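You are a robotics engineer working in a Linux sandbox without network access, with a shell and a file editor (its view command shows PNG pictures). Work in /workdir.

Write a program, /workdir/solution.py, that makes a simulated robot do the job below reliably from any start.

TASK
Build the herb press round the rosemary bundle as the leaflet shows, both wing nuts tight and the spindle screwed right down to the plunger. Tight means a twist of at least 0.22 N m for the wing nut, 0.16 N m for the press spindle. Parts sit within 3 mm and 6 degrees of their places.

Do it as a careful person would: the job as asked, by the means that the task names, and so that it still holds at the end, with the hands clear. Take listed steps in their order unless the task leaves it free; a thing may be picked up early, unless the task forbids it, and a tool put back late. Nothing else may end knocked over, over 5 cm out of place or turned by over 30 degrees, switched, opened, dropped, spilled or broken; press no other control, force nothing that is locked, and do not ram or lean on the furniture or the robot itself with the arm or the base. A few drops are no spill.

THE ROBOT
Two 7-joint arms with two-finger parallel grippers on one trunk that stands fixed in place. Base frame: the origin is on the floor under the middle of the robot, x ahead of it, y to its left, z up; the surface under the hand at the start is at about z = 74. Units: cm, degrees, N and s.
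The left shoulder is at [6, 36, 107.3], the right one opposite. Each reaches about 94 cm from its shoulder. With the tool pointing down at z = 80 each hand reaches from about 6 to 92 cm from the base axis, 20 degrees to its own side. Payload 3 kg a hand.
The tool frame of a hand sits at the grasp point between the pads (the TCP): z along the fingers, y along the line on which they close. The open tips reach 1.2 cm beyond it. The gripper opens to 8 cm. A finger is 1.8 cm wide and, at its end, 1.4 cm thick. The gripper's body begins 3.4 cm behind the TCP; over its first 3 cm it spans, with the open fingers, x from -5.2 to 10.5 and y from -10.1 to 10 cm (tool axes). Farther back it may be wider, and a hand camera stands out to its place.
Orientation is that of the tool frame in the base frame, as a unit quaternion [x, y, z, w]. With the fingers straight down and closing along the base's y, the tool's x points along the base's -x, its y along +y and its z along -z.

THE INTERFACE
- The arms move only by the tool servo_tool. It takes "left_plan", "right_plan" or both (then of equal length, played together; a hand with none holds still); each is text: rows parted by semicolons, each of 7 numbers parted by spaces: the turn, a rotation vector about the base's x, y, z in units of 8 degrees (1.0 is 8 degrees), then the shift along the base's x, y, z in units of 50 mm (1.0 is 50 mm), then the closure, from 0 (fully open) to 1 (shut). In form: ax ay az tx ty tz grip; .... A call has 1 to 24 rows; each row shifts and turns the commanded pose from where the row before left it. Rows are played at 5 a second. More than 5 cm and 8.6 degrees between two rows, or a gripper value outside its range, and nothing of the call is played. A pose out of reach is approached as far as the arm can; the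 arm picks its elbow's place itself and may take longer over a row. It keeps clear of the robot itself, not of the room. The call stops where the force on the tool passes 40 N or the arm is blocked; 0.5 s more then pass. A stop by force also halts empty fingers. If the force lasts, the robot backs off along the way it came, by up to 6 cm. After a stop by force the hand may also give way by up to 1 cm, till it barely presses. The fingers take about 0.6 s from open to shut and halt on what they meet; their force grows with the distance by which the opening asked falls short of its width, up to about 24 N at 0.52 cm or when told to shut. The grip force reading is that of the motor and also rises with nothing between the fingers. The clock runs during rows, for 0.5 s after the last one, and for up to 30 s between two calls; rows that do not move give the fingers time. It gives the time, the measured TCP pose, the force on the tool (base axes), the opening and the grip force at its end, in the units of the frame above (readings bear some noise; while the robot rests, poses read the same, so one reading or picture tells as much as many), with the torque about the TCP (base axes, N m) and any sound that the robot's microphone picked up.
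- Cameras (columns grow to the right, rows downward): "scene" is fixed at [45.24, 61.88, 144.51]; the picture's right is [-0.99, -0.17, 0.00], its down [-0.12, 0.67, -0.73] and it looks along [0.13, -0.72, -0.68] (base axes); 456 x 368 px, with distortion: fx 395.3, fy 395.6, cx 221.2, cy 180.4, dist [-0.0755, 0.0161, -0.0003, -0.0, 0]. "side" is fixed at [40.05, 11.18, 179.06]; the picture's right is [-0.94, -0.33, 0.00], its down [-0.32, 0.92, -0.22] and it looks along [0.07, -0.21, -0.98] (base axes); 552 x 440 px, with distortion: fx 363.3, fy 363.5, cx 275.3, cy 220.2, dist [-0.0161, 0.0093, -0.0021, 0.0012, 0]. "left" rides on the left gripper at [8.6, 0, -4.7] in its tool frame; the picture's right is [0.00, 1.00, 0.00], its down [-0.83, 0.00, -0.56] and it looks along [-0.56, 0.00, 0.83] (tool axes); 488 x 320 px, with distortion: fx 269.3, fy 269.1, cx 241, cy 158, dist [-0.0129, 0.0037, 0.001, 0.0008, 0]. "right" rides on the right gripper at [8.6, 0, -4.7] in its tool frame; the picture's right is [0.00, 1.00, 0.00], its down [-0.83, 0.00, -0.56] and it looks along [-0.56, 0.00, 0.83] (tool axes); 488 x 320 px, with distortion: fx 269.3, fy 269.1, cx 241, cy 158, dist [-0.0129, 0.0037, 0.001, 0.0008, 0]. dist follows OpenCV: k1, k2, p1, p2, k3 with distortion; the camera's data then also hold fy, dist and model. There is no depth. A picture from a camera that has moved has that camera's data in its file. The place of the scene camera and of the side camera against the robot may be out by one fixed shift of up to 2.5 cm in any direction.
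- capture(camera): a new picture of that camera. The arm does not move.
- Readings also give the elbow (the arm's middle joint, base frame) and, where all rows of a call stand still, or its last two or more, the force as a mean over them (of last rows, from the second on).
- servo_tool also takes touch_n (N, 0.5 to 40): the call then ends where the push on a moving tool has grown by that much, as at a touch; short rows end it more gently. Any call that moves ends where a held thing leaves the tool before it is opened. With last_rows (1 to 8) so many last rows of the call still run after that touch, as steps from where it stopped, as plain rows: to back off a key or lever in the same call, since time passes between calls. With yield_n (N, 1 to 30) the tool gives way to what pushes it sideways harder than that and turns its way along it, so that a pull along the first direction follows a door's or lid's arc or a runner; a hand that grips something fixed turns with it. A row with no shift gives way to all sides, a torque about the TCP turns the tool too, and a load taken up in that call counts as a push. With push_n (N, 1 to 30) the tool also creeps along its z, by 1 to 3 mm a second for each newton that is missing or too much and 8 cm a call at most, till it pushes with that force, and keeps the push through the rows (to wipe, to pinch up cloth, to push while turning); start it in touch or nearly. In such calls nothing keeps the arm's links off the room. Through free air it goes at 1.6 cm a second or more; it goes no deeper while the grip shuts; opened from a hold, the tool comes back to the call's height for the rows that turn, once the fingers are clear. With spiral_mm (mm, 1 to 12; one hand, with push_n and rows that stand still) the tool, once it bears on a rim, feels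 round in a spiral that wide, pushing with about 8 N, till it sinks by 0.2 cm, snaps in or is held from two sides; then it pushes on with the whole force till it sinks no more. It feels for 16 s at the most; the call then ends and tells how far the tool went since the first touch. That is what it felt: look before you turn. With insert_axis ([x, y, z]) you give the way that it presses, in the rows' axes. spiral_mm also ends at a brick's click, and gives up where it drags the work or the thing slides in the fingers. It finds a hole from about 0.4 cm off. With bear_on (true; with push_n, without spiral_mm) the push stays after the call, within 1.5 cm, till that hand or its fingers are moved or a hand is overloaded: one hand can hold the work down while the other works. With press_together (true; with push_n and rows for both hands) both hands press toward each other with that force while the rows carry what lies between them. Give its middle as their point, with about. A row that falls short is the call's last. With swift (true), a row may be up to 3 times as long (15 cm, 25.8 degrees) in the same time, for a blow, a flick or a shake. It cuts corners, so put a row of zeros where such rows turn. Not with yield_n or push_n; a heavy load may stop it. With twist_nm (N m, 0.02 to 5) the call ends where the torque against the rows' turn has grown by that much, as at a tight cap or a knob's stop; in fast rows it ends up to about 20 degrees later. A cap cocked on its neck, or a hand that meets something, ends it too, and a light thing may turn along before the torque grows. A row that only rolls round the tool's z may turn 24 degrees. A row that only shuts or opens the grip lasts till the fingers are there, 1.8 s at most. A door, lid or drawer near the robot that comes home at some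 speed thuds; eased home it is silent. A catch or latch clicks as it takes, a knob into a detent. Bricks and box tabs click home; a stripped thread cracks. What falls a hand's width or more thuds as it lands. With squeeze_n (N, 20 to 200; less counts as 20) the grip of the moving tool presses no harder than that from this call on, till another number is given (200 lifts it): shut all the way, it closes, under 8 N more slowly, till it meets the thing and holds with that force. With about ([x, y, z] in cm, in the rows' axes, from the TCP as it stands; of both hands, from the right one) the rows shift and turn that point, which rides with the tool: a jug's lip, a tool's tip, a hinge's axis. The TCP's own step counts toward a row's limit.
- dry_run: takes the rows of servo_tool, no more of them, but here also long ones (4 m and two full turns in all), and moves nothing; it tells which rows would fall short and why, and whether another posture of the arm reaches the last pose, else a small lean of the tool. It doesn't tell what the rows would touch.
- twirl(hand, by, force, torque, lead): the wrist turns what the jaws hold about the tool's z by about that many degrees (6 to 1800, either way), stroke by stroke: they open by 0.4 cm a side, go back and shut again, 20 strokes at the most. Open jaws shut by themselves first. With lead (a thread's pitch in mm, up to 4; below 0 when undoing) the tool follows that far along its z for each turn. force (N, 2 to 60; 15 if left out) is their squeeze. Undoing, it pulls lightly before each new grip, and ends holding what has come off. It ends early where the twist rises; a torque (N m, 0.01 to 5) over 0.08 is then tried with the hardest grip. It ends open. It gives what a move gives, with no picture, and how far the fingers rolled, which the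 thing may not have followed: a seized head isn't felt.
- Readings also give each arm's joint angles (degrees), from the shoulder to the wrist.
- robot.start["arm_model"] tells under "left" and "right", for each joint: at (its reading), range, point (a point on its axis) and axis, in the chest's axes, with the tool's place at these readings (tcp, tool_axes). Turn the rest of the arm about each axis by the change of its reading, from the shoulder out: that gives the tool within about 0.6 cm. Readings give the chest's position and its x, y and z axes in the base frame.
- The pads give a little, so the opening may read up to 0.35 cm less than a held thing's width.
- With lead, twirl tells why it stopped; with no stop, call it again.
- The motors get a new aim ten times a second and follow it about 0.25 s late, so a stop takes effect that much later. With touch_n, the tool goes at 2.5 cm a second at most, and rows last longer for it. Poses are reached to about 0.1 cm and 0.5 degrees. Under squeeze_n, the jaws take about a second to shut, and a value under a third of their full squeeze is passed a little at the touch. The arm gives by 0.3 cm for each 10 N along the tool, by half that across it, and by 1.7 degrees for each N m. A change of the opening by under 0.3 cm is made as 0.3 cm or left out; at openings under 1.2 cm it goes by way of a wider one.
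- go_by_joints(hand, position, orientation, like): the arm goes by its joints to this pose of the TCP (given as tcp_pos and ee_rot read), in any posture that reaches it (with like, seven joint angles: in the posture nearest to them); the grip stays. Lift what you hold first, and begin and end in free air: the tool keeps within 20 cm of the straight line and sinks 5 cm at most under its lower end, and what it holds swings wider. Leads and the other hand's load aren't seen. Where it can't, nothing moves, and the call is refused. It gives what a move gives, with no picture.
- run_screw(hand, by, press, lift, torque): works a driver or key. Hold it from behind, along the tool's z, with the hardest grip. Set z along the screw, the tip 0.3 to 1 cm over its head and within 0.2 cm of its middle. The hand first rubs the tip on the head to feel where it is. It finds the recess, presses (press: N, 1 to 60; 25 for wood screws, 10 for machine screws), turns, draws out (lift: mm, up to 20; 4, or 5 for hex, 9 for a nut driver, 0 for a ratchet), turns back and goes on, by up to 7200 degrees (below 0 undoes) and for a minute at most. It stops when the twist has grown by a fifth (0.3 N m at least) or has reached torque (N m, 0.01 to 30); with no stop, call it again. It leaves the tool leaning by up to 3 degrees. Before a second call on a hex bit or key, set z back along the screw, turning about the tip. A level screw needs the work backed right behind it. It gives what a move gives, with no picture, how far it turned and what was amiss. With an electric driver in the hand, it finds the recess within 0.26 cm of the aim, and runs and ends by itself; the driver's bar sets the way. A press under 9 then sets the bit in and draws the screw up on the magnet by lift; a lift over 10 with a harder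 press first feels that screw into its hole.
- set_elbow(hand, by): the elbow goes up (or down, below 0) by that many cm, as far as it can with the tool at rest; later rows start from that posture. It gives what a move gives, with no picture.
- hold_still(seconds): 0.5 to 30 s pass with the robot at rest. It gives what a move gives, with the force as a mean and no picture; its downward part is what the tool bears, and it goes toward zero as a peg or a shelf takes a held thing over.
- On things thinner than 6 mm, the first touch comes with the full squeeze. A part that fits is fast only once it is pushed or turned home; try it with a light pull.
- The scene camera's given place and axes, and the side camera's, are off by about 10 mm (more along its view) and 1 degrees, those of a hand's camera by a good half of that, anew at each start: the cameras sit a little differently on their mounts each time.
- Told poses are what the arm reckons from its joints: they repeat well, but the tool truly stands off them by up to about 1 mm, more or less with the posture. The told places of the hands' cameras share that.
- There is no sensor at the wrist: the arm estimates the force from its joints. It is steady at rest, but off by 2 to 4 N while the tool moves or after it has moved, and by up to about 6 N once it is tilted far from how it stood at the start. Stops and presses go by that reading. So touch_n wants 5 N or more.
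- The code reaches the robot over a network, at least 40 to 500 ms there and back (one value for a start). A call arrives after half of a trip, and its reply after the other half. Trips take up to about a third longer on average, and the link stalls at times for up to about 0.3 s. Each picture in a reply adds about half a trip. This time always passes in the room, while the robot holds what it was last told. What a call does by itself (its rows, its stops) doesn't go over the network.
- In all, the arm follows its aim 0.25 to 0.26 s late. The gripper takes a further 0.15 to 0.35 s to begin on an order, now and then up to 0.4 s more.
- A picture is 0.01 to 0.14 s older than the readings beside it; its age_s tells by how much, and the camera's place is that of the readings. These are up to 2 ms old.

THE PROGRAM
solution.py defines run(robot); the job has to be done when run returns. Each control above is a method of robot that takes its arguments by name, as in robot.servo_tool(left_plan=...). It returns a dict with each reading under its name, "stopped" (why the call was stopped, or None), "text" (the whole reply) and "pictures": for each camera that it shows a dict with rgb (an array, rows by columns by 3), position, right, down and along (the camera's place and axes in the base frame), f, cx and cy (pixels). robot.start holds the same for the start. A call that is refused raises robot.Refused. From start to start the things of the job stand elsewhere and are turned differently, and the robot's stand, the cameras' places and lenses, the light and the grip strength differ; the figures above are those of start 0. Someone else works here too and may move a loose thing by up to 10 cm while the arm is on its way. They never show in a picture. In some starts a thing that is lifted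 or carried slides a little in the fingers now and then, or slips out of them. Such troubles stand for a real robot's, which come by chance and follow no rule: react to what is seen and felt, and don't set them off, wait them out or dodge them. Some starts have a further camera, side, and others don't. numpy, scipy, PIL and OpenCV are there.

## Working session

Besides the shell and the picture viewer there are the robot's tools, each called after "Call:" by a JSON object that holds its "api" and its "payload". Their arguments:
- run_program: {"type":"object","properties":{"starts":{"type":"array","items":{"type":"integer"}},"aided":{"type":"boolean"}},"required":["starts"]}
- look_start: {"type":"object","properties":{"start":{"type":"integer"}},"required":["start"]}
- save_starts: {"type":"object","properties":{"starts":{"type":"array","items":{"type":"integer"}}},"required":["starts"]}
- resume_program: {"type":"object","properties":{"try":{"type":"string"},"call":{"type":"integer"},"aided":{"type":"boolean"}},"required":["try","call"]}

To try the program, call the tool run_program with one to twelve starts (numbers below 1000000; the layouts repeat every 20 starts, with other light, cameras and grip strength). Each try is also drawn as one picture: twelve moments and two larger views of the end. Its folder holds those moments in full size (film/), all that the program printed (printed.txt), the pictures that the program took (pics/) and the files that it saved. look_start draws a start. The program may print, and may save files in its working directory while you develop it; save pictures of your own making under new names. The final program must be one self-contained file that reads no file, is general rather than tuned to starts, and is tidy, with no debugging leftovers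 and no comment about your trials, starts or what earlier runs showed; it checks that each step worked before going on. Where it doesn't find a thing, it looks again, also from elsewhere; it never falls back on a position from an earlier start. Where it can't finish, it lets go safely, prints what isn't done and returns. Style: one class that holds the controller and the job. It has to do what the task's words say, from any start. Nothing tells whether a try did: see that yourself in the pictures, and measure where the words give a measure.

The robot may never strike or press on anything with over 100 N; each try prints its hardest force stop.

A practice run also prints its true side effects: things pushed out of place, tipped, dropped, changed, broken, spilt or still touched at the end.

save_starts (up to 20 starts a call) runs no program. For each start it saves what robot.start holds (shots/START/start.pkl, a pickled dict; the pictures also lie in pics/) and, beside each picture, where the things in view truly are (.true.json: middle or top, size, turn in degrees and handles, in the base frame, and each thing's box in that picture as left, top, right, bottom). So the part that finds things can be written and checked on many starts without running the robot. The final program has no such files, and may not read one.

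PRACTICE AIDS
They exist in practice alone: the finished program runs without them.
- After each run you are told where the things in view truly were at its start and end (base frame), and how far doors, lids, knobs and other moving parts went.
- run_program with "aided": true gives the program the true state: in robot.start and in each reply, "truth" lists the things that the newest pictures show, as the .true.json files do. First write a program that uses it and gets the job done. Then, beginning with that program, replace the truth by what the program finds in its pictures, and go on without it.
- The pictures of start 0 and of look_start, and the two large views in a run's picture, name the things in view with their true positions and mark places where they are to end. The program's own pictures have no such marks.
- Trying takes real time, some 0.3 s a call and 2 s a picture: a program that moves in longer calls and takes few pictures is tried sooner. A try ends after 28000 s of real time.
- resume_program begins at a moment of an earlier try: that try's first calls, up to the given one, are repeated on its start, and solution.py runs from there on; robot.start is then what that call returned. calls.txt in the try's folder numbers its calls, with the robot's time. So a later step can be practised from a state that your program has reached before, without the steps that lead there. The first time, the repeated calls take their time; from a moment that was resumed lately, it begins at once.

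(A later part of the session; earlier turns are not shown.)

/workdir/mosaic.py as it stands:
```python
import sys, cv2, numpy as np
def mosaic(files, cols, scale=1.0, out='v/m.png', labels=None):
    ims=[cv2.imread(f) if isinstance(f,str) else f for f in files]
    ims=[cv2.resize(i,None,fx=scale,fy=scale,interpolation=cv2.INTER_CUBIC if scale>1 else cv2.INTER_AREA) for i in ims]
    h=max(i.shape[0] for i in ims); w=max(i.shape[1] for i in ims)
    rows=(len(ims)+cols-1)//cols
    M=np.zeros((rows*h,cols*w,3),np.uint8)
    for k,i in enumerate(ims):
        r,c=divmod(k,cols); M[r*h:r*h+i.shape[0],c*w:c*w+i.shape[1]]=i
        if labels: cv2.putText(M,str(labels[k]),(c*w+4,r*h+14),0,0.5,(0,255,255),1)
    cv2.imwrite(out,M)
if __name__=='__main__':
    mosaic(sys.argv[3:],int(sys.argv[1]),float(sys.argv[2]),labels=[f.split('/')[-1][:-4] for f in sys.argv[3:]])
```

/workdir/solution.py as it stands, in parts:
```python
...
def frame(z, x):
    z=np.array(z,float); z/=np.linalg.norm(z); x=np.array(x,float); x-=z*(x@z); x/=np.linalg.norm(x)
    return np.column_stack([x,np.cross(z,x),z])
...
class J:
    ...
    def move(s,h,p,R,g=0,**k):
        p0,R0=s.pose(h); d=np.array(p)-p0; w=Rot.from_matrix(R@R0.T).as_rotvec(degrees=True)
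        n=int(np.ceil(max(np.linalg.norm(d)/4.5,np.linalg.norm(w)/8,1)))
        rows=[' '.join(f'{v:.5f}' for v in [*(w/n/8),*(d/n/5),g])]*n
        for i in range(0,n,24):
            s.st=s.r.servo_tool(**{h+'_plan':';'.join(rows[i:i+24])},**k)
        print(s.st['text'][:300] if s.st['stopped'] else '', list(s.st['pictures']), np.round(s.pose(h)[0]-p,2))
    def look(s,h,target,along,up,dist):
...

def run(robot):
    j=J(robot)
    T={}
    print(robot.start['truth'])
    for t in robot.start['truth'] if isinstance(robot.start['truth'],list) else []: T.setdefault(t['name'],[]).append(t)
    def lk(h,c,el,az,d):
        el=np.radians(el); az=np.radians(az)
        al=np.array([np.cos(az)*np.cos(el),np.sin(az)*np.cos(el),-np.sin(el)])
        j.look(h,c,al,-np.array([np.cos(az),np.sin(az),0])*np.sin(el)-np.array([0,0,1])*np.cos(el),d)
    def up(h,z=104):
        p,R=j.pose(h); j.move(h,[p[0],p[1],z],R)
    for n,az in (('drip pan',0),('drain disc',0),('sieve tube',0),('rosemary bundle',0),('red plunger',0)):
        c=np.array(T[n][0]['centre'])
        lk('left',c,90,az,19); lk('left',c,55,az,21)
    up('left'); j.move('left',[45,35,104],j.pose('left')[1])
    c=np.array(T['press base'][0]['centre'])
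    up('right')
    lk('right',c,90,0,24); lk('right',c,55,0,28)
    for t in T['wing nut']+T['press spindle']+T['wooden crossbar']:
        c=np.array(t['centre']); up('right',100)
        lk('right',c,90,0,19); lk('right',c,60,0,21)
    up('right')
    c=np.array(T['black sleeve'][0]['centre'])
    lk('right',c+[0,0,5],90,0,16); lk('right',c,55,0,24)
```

View /workdir/v/a.png

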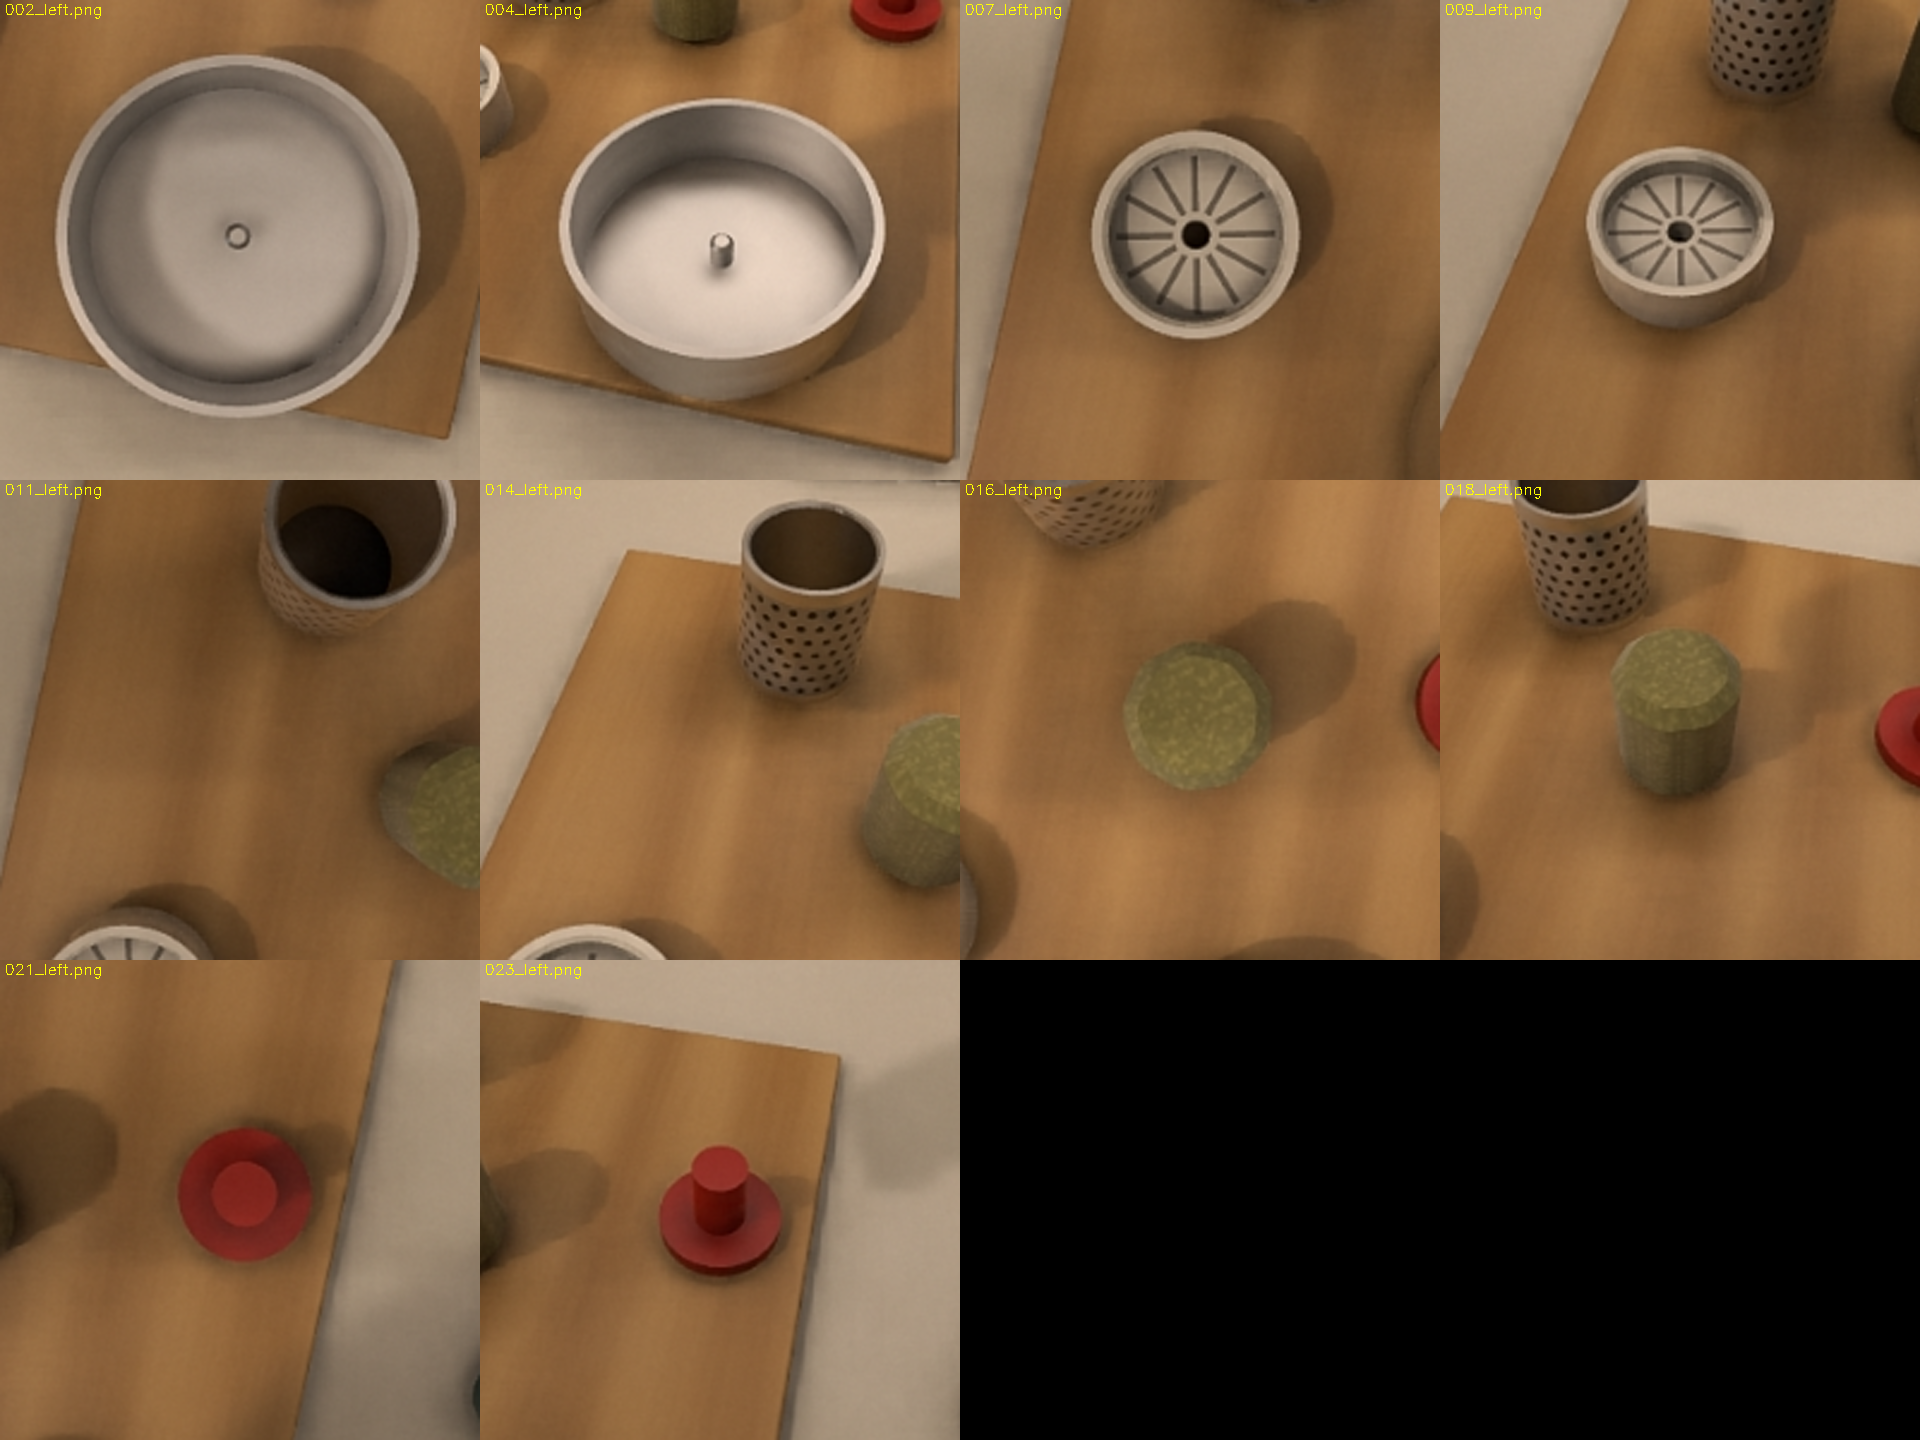

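View /workdir/v/b.png

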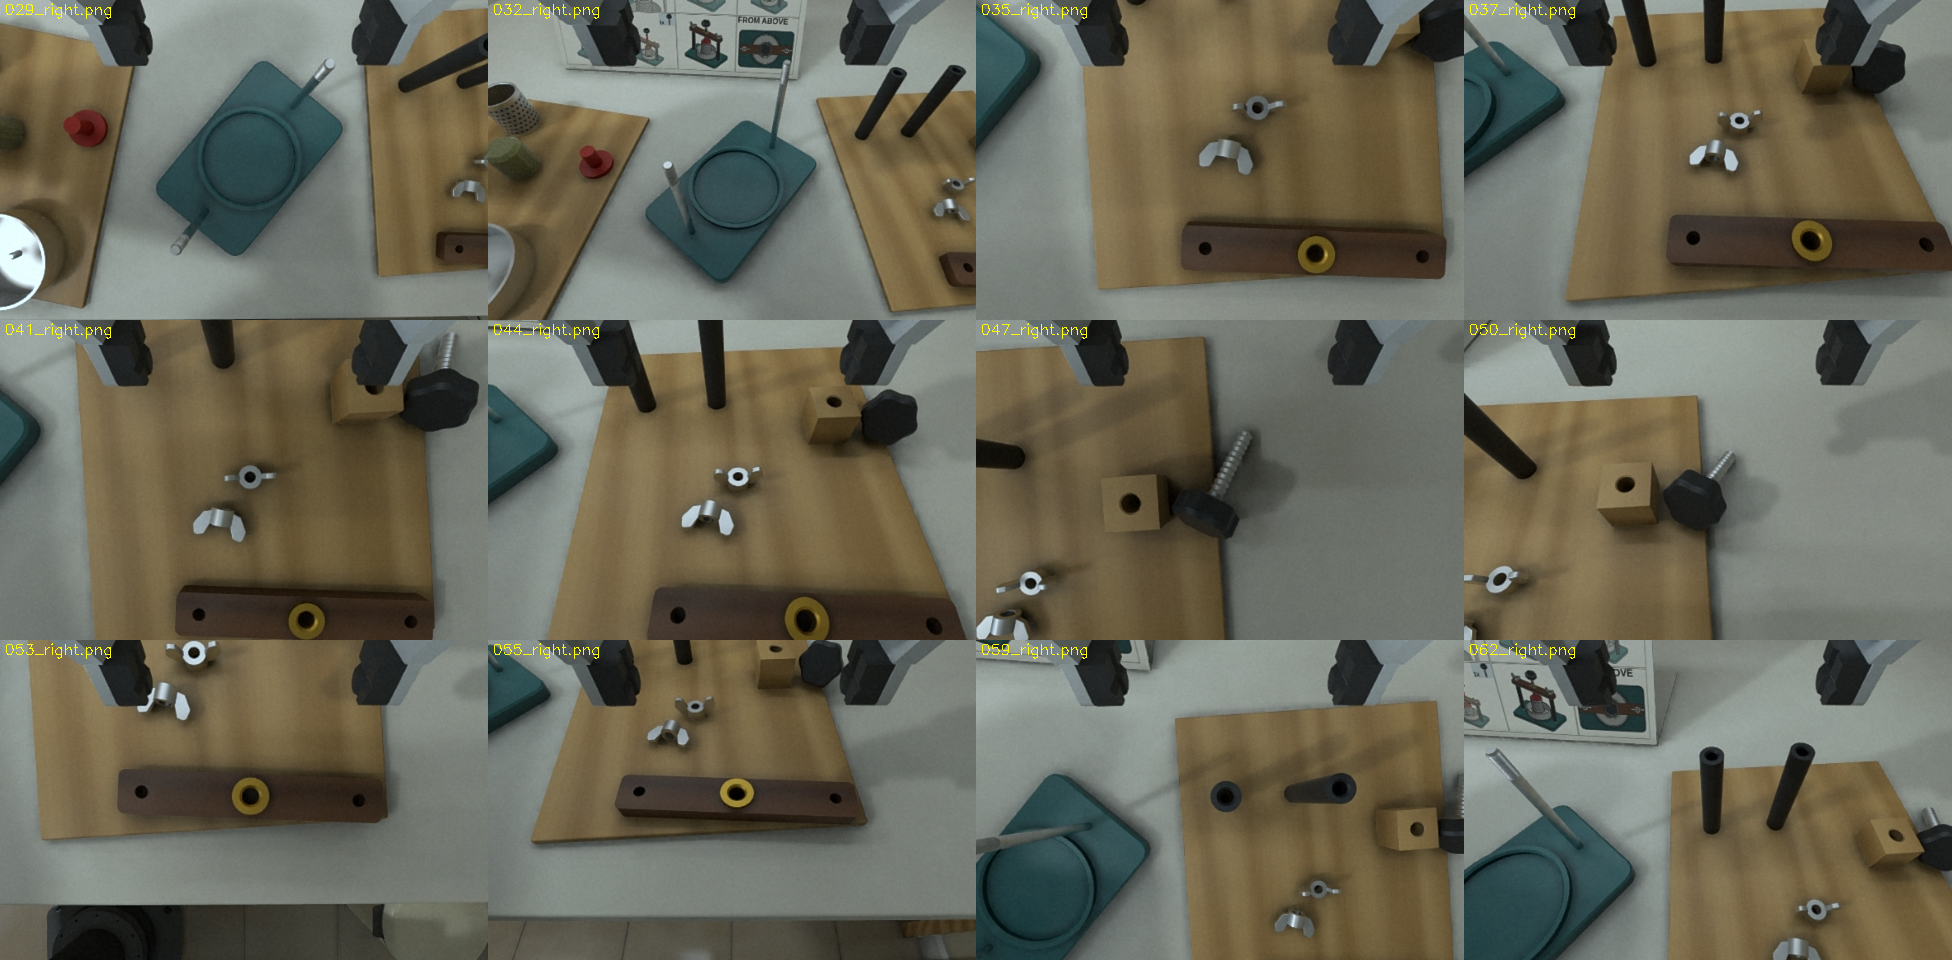

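```bash
cd /workdir; python3 - <<'E'
from mosaic import *
def crop(n,cx,cy,r,run='003_start5',out=480):
    im=cv2.rotate(cv2.imread(f'runs/{run}/pics/{n}.png'),cv2.ROTATE_180)
    c=cv2.getRectSubPix(im,(2*r,2*r),(cx,cy)); c=(255*(c/255.)**0.7).astype(np.uint8)
    return cv2.resize(c,(out,out),interpolation=cv2.INTER_CUBIC)
mosaic([crop('035_right',262,135,55),crop('037_right',262,138,50),crop('041_right',238,180,55),crop('044_right',235,180,55),
crop('047_right',235,165,62),crop('050_right',225,165,55),crop('029_right',250,160,70),crop('032_right',245,180,80),
crop('029_right',315,80,35),crop('053_right',250,155,35),crop('053_right',360,158,35),crop('059_right',300,155,90)],4,1,'v/a.png')
E
```

```text
(no output)
```

View /workdir/v/a.png

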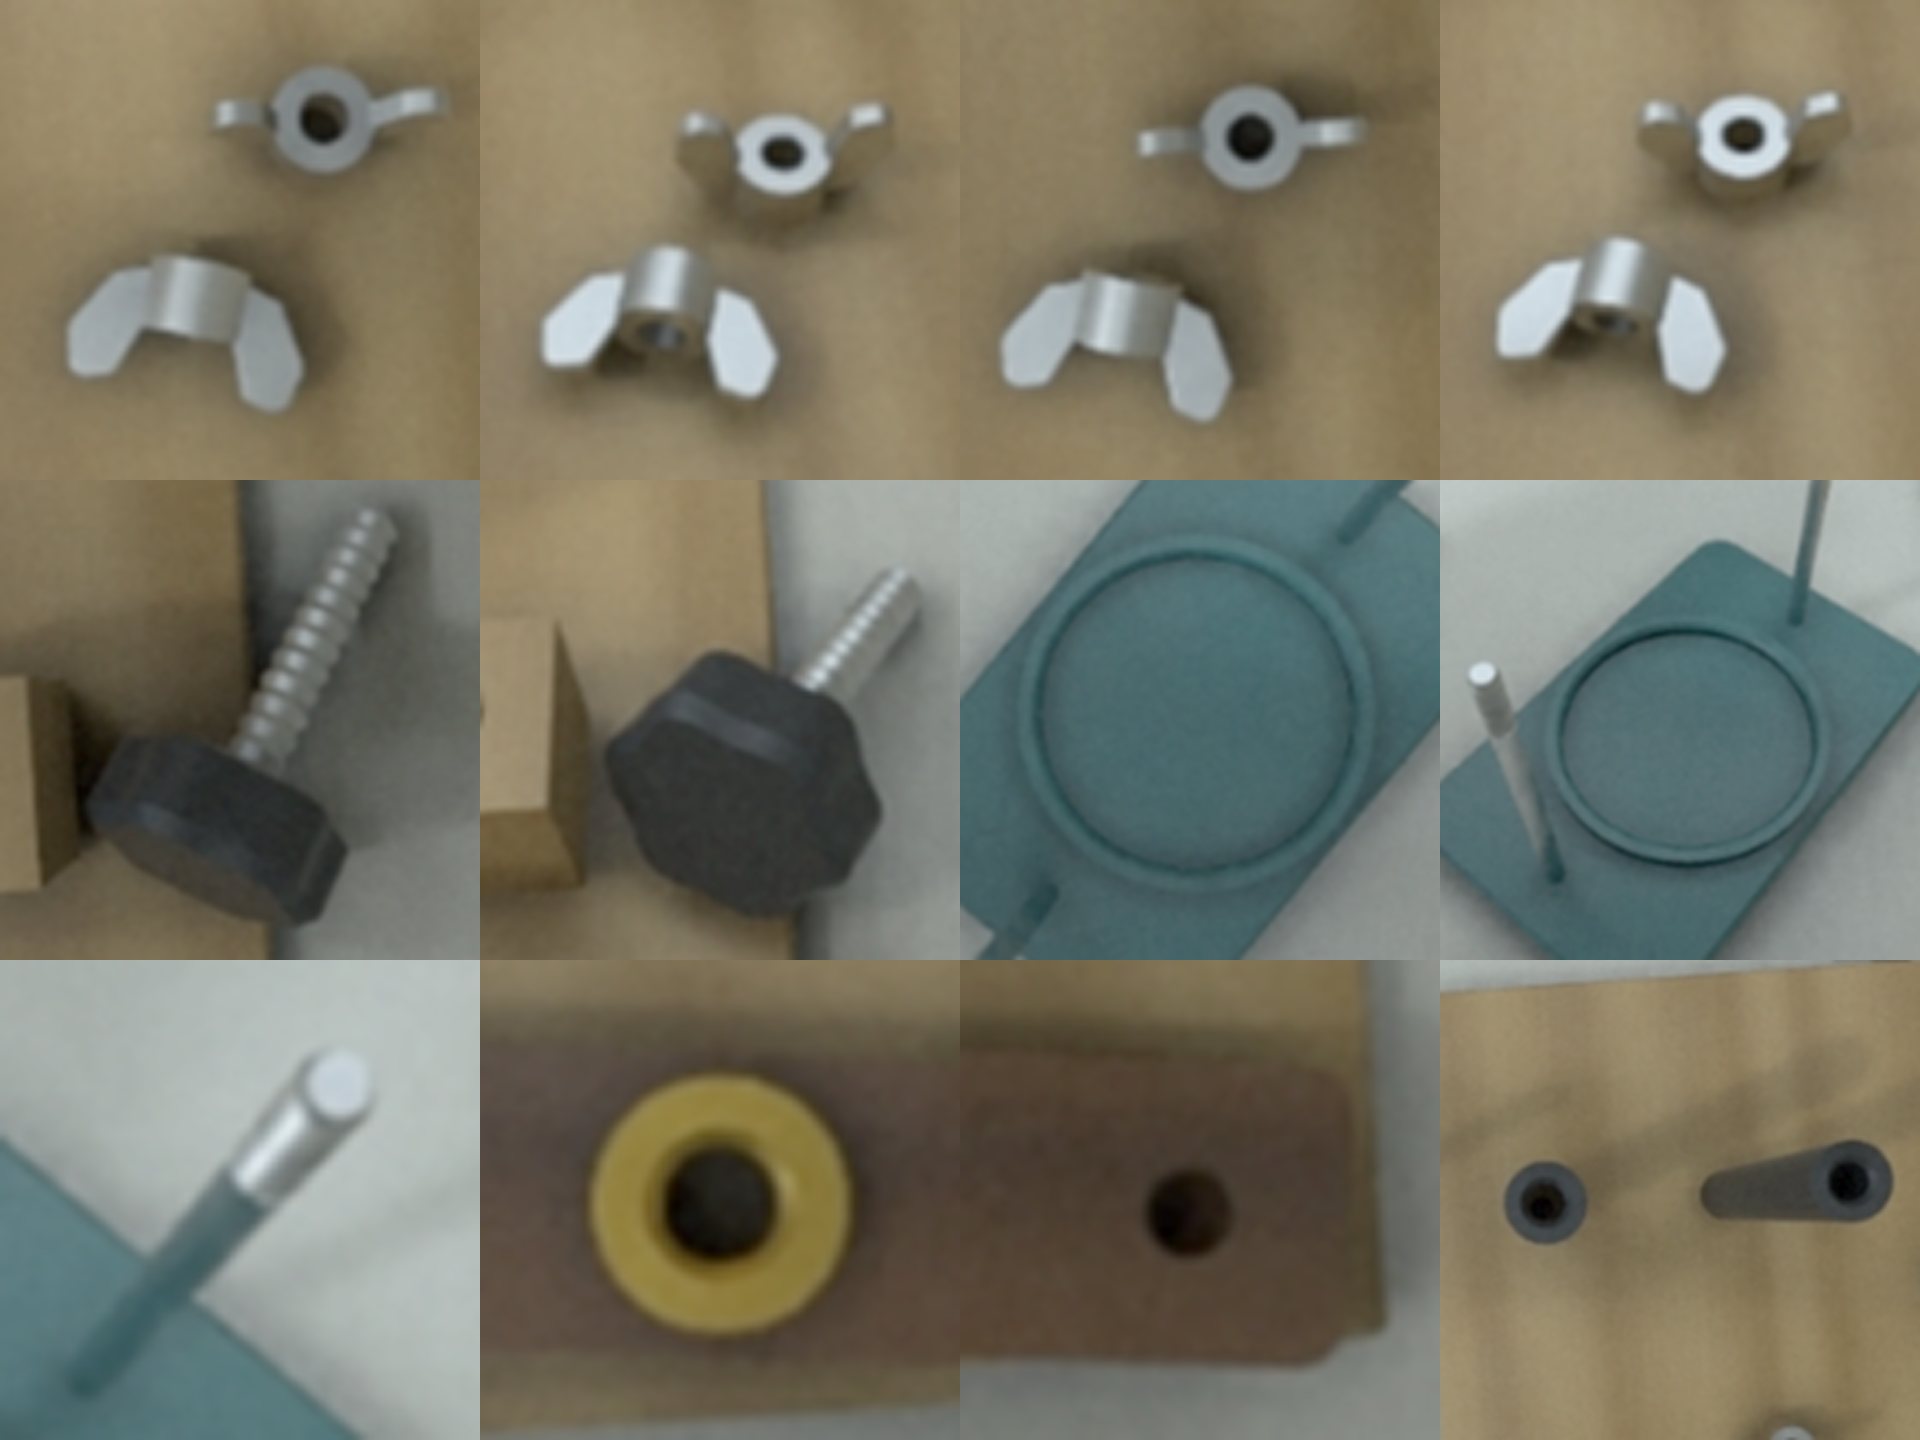

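```bash
cd /workdir; python3 -c "import torch" 2>&1 | tail -1; pip list 2>/dev/null | head -40; which gcc cc g++ clang; python3 - <<'E'
s=open('solution.py').read()
s=s[:s.index('def run(')]+'''
import pickle
def run(robot):
    j=J(robot); log=[]
    D=lambda a: Rot.from_euler('z',a,degrees=True).as_matrix()@np.diag([-1.,1,-1])
    j.move('left',[45,35,112],D(0))
    j.move('right',[50,-22,108],D(0))
    def shot(d=34,z=113,tilt=0):
        j.look('left',np.array([50,-22,z]),[0,-1,-tilt],[0,0,-1],d)
        log.append({k:v for k,v in j.st.items() if k!='pictures'})
    shot()
    for a in (45,90,-45,-90):
        j.move('right',[50,-22,108],D(a)); shot()
    j.move('right',[50,-22,108],D(-90),g=0.6); shot(20,109)
    j.move('right',[50,-22,108],D(0),g=0.6); shot(22,109)
    j.move('right',[50,-22,108],frame([0,1,0],[0,0,1]),g=0); shot(30,108)
    j.move('right',[50,-22,108],frame([0,1,0],[0,0,1]),g=1); shot(18,108)
    pickle.dump(log,open('log.pkl','wb'))
'''
open('solution.py','w').write(s)
E
```

```text
ModuleNotFoundError: No module named 'torch'
which: no gcc in (/usr/local/sbin:/usr/local/bin:/usr/sbin:/usr/bin:/sbin:/bin)
which: no cc in (/usr/local/sbin:/usr/local/bin:/usr/sbin:/usr/bin:/sbin:/bin)
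which: no g++ in (/usr/local/sbin:/usr/local/bin:/usr/sbin:/usr/bin:/sbin:/bin)
which: no clang in (/usr/local/sbin:/usr/local/bin:/usr/sbin:/usr/bin:/sbin:/bin)
```

Call:
{"api": "run_program", "payload": {"starts": [0]}}

```text
start 0: the program ran to its end; ended at 36 s after 28 calls; force stops 0; side effects: none; picture: runs/004_start0/film.png
truly, at the start (base frame, cm): press base middle [67.1, -14.5, 81.5], turned 77.0 degrees; drip pan middle [47.1, 20.8, 76.4], turned -82.0 degrees; drain disc middle [72.7, 10.5, 75.8], turned 24.0 degrees; sieve tube middle [60.8, 27.9, 77.8], turned 63.0 degrees; rosemary bundle middle [69.9, 19.7, 77.3], turned 152.0 degrees; red plunger middle [63.9, 8.5, 76.5], turned -78.0 degrees; wooden crossbar middle [49.8, -44.9, 75.7], turned -86.0 degrees; black sleeve middle [67.2, -35.6, 80.3], turned -86.0 degrees; black sleeve middle [67.7, -42.6, 80.3], turned -86.0 degrees; wing nut middle [61.2, -33.8, 75.6], turned -163.0 degrees; wing nut middle [61.7, -42.4, 75.6], turned 18.0 degrees; press spindle middle [77.1, -46.2, 76.0], turned 22.0 degrees; parts board middle [60.8, -45.1, 76.1], turned -86.0 degrees; parts board middle [59.1, 16.7, 74.4], turned -78.0 degrees
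truly, at the end (base frame, cm): press base middle [67.1, -14.5, 81.5], turned 77.0 degrees; drip pan middle [47.1, 20.8, 76.4], turned -82.0 degrees; drain disc middle [72.7, 10.5, 75.8], turned 24.0 degrees; sieve tube middle [60.8, 27.9, 77.8], turned 63.0 degrees; rosemary bundle middle [69.9, 19.7, 77.3], turned 152.0 degrees; red plunger middle [63.9, 8.5, 76.5], turned -78.0 degrees; wooden crossbar middle [49.8, -44.9, 75.7], turned -86.0 degrees; black sleeve middle [67.2, -35.6, 80.3], turned -86.0 degrees; black sleeve middle [67.7, -42.6, 80.3], turned -86.0 degrees; wing nut middle [61.2, -33.8, 75.6], turned -163.0 degrees; wing nut middle [61.7, -42.4, 75.6], turned 18.0 degrees; press spindle middle [77.1, -46.2, 76.0], turned 22.0 degrees; parts board middle [60.8, -45.1, 76.1], turned -86.0 degrees
 [] [ 0.01  0.01 -0.04]
 [] [0.   0.03 0.08]
 [] [-0.04 -0.03  0.06]
 [] [ 0.   -0.02 -0.01]
 [] [-0.05 -0.01  0.01]
 [] [ 0.01  0.02 -0.07]
 [] [ 0.1   0.01 -0.1 ]
 [] [ 0.    0.03 -0.05]
 [] [-0.04  0.06  0.05]
 [] [-0.02 -0.01  0.03]
 [] [-0.04  0.05  0.04]
 [] [ 0.   -0.03  0.05]
 [] [-0.02 -0.03  0.04]
 [] [ 0.06  0.01 -0.14]
 [] [ 0.06  0.04 -0.01]
 [] [ 0.04 -0.04  0.  ]
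 [] [-0.04 -0.05 -0.08]
 [] [-0.04  0.03  0.03]
 [] [ 0.   -0.04  0.03]
```

```bash
cd /workdir; ls runs/004_start0; python3 - <<'E'
from mosaic import *
import glob
f=sorted(glob.glob('runs/004_start0/pics/*left.png'))[1:]
ims=[cv2.rotate(cv2.imread(x),cv2.ROTATE_180) for x in f]
mosaic(ims,3,1.3,'v/a.png',[x[-12:] for x in f])
E
```

```text
calls.txt
film
film.png
log.pkl
pics
printed.txt
solution.py
```

View /workdir/v/a.png

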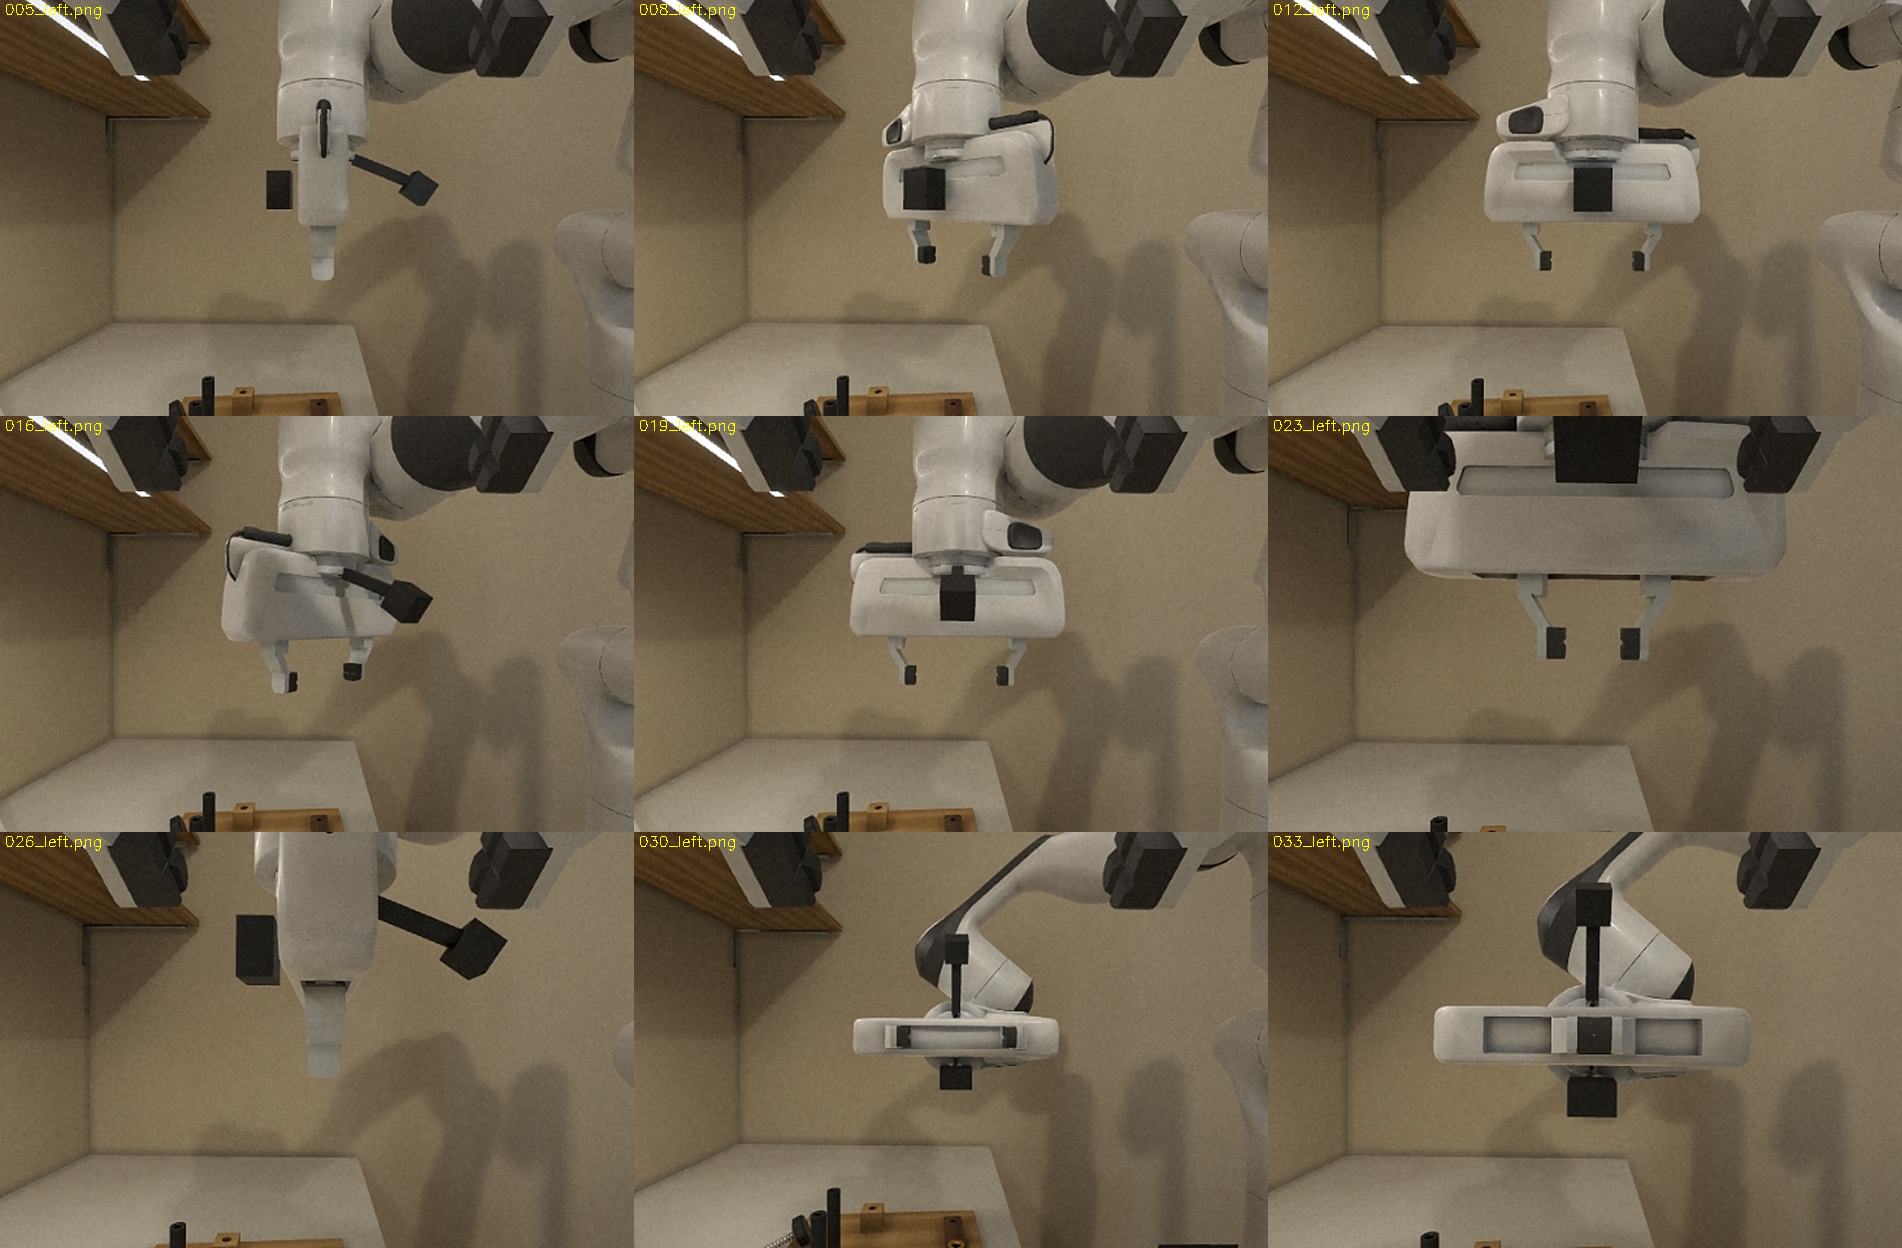

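```bash
cd /workdir; cat > dv.py <<'E'
import numpy as np, cv2, json, glob, pickle
from scipy.spatial.transform import Rotation as Rot
from mosaic import mosaic
np.set_printoptions(precision=3,suppress=True,linewidth=170)
def loadpic(f):
    p=json.load(open(f[:-4]+'.json')); p={k:(np.array(v) if isinstance(v,list) else v) for k,v in p.items()}
    p['rgb']=cv2.imread(f)[:,:,::-1].copy(); return p
def proj(p,X):
    R=np.array([p['right'],p['down'],p['along']]); q=(np.atleast_2d(X)-p['position'])@R.T
    return cv2.projectPoints(q,np.zeros(3),np.zeros(3),np.array([[p['f'],0,p['cx']],[0,p['fy'],p['cy']],[0,0,1]]),np.array(p['dist'],float))[0][:,0]
E
python3 - <<'E'
from dv import *
log=pickle.load(open('runs/004_start0/log.pkl','rb'))
f=sorted(glob.glob('runs/004_start0/pics/*left.png'))[1:]
ims=[]
for l,x in zip(log,f):
    p=loadpic(x); R=Rot.from_quat(l['left_ee_rot']).as_matrix()
    print(R.T@(p['position']-l['left_tcp_pos']),R.T@p['along'],R.T@p['right'])
    im=cv2.resize(p['rgb'][:,::1,::-1],None,fx=3,fy=3,interpolation=cv2.INTER_CUBIC)
    R=Rot.from_quat(l['right_ee_rot']).as_matrix(); t=np.array(l['right_tcp_pos']); w=l['right_gripper_width']/2
    B=[(-2.1,2.1,-10.2,10.2,-10.3,-3.4),(-5.2,-2.8,-1.7,1.7,-8.3,-4.6),(7,10.6,-1.3,1.3,-7.8,-4.2),(-4.4,4.4,-4.4,4.4,-20,-10.3),(-.9,.9,w,w+1.4,-.7,1.2),(-.9,.9,-w-1.4,-w,-.7,1.2),(-1.05,1.05,w+.7,w+2.6,-3.4,-.7)]
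    for b in B:
        P=np.array([[b[i],b[2+j],b[4+k]] for i in(0,1) for j in(0,1) for k in(0,1)]); u=(proj(p,P@R.T+t)+.5)*3
        for a in range(8):
            for c in (1,2,4):
                if not a&c: cv2.line(im,tuple(u[a].astype(int)),tuple(u[a|c].astype(int)),(0,0,255),1)
    ims.append(cv2.rotate(im[240:,330:1140],cv2.ROTATE_180))
mosaic([ims[i] for i in (0,4,5,6)],2,1,'v/a.png')
for s in range(6):
    d=pickle.load(open(f'shots/{s}/start.pkl','rb'))
    for h in ('left','right'):
        p=d['pictures'][h]; R=Rot.from_quat(d[h+'_ee_rot']).as_matrix()
        print(s,h,R.T@(p['position']-d[h+'_tcp_pos']),R.T@p['along'],R.T@p['right'],p['f'],p['fy'],p['cx'],p['cy'],p['dist'])
E
```

```text
[ 8.704  0.108 -4.649] [-0.563  0.002  0.826] [ 0.     1.    -0.002]
[ 8.679  0.1   -4.729] [-0.563 -0.002  0.827] [-0.001  1.     0.002]
[ 8.656  0.096 -4.736] [-0.562 -0.002  0.827] [0.001 1.    0.003]
[ 8.673  0.106 -4.676] [-0.563 -0.     0.827] [-0.001  1.    -0.   ]
[ 8.67   0.116 -4.69 ] [-0.563 -0.     0.827] [-0.001  1.    -0.   ]
[ 8.681  0.152 -4.606] [-0.564 -0.001  0.826] [-0.001  1.     0.   ]
[ 8.647  0.07  -4.723] [-0.562 -0.     0.827] [0.    1.    0.001]
[ 8.65   0.074 -4.845] [-0.561 -0.002  0.828] [-0.002  1.     0.001]
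[ 8.655  0.089 -4.699] [-0.562 -0.     0.827] [-0.002  1.    -0.001]
0 left [ 8.481  0.03  -4.657] [-0.562  0.     0.827] [-0.     1.    -0.001] 269.3 269.1 241.0 158.0 [-0.013  0.004  0.001  0.001  0.   ]
0 right [ 8.57  -0.123 -4.793] [-0.563 -0.001  0.826] [-0.001  1.     0.001] 269.3 269.1 241.0 158.0 [-0.013  0.004  0.001  0.001  0.   ]
1 left [ 8.611 -0.139 -4.647] [-0.562  0.     0.827] [0.001 1.    0.   ] 269.3 269.1 241.0 158.0 [-0.013  0.004  0.001  0.001  0.   ]
1 right [ 8.71  0.15 -4.83] [-0.562 -0.001  0.827] [-0.001  1.     0.001] 269.3 269.1 241.0 158.0 [-0.013  0.004  0.001  0.001  0.   ]
2 left [ 8.68 -0.07 -4.66] [-0.561 -0.002  0.828] [-0.002  1.     0.001] 269.3 269.1 241.0 158.0 [-0.013  0.004  0.001  0.001  0.   ]
2 right [ 8.56   0.157 -4.79 ] [-0.562 -0.002  0.827] [-0.002  1.     0.001] 269.3 269.1 241.0 158.0 [-0.013  0.004  0.001  0.001  0.   ]
3 left [ 8.6   -0.143 -4.61 ] [-0.562  0.001  0.827] [0.002 1.    0.001] 269.3 269.1 241.0 158.0 [-0.013  0.004  0.001  0.001  0.   ]
3 right [ 8.76  0.1  -4.82] [-0.562  0.001  0.827] [0.002 1.    0.   ] 269.3 269.1 241.0 158.0 [-0.013  0.004  0.001  0.001  0.   ]
4 left [ 8.61 -0.12 -4.64] [-0.563  0.     0.827] [-0.001  1.    -0.001] 269.3 269.1 241.0 158.0 [-0.013  0.004  0.001  0.001  0.   ]
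4 right [ 8.67   0.138 -4.818] [-0.562  0.001  0.827] [-0.001  1.    -0.002] 269.3 269.1 241.0 158.0 [-0.013  0.004  0.001  0.001  0.   ]
5 left [ 8.74   0.011 -4.61 ] [-0.564 -0.001  0.826] [0.    1.    0.001] 269.3 269.1 241.0 158.0 [-0.013  0.004  0.001  0.001  0.   ]
5 right [ 8.47   0.127 -4.81 ] [-0.563 -0.001  0.826] [-0.     1.     0.001] 269.3 269.1 241.0 158.0 [-0.013  0.004  0.001  0.001  0.   ]
```

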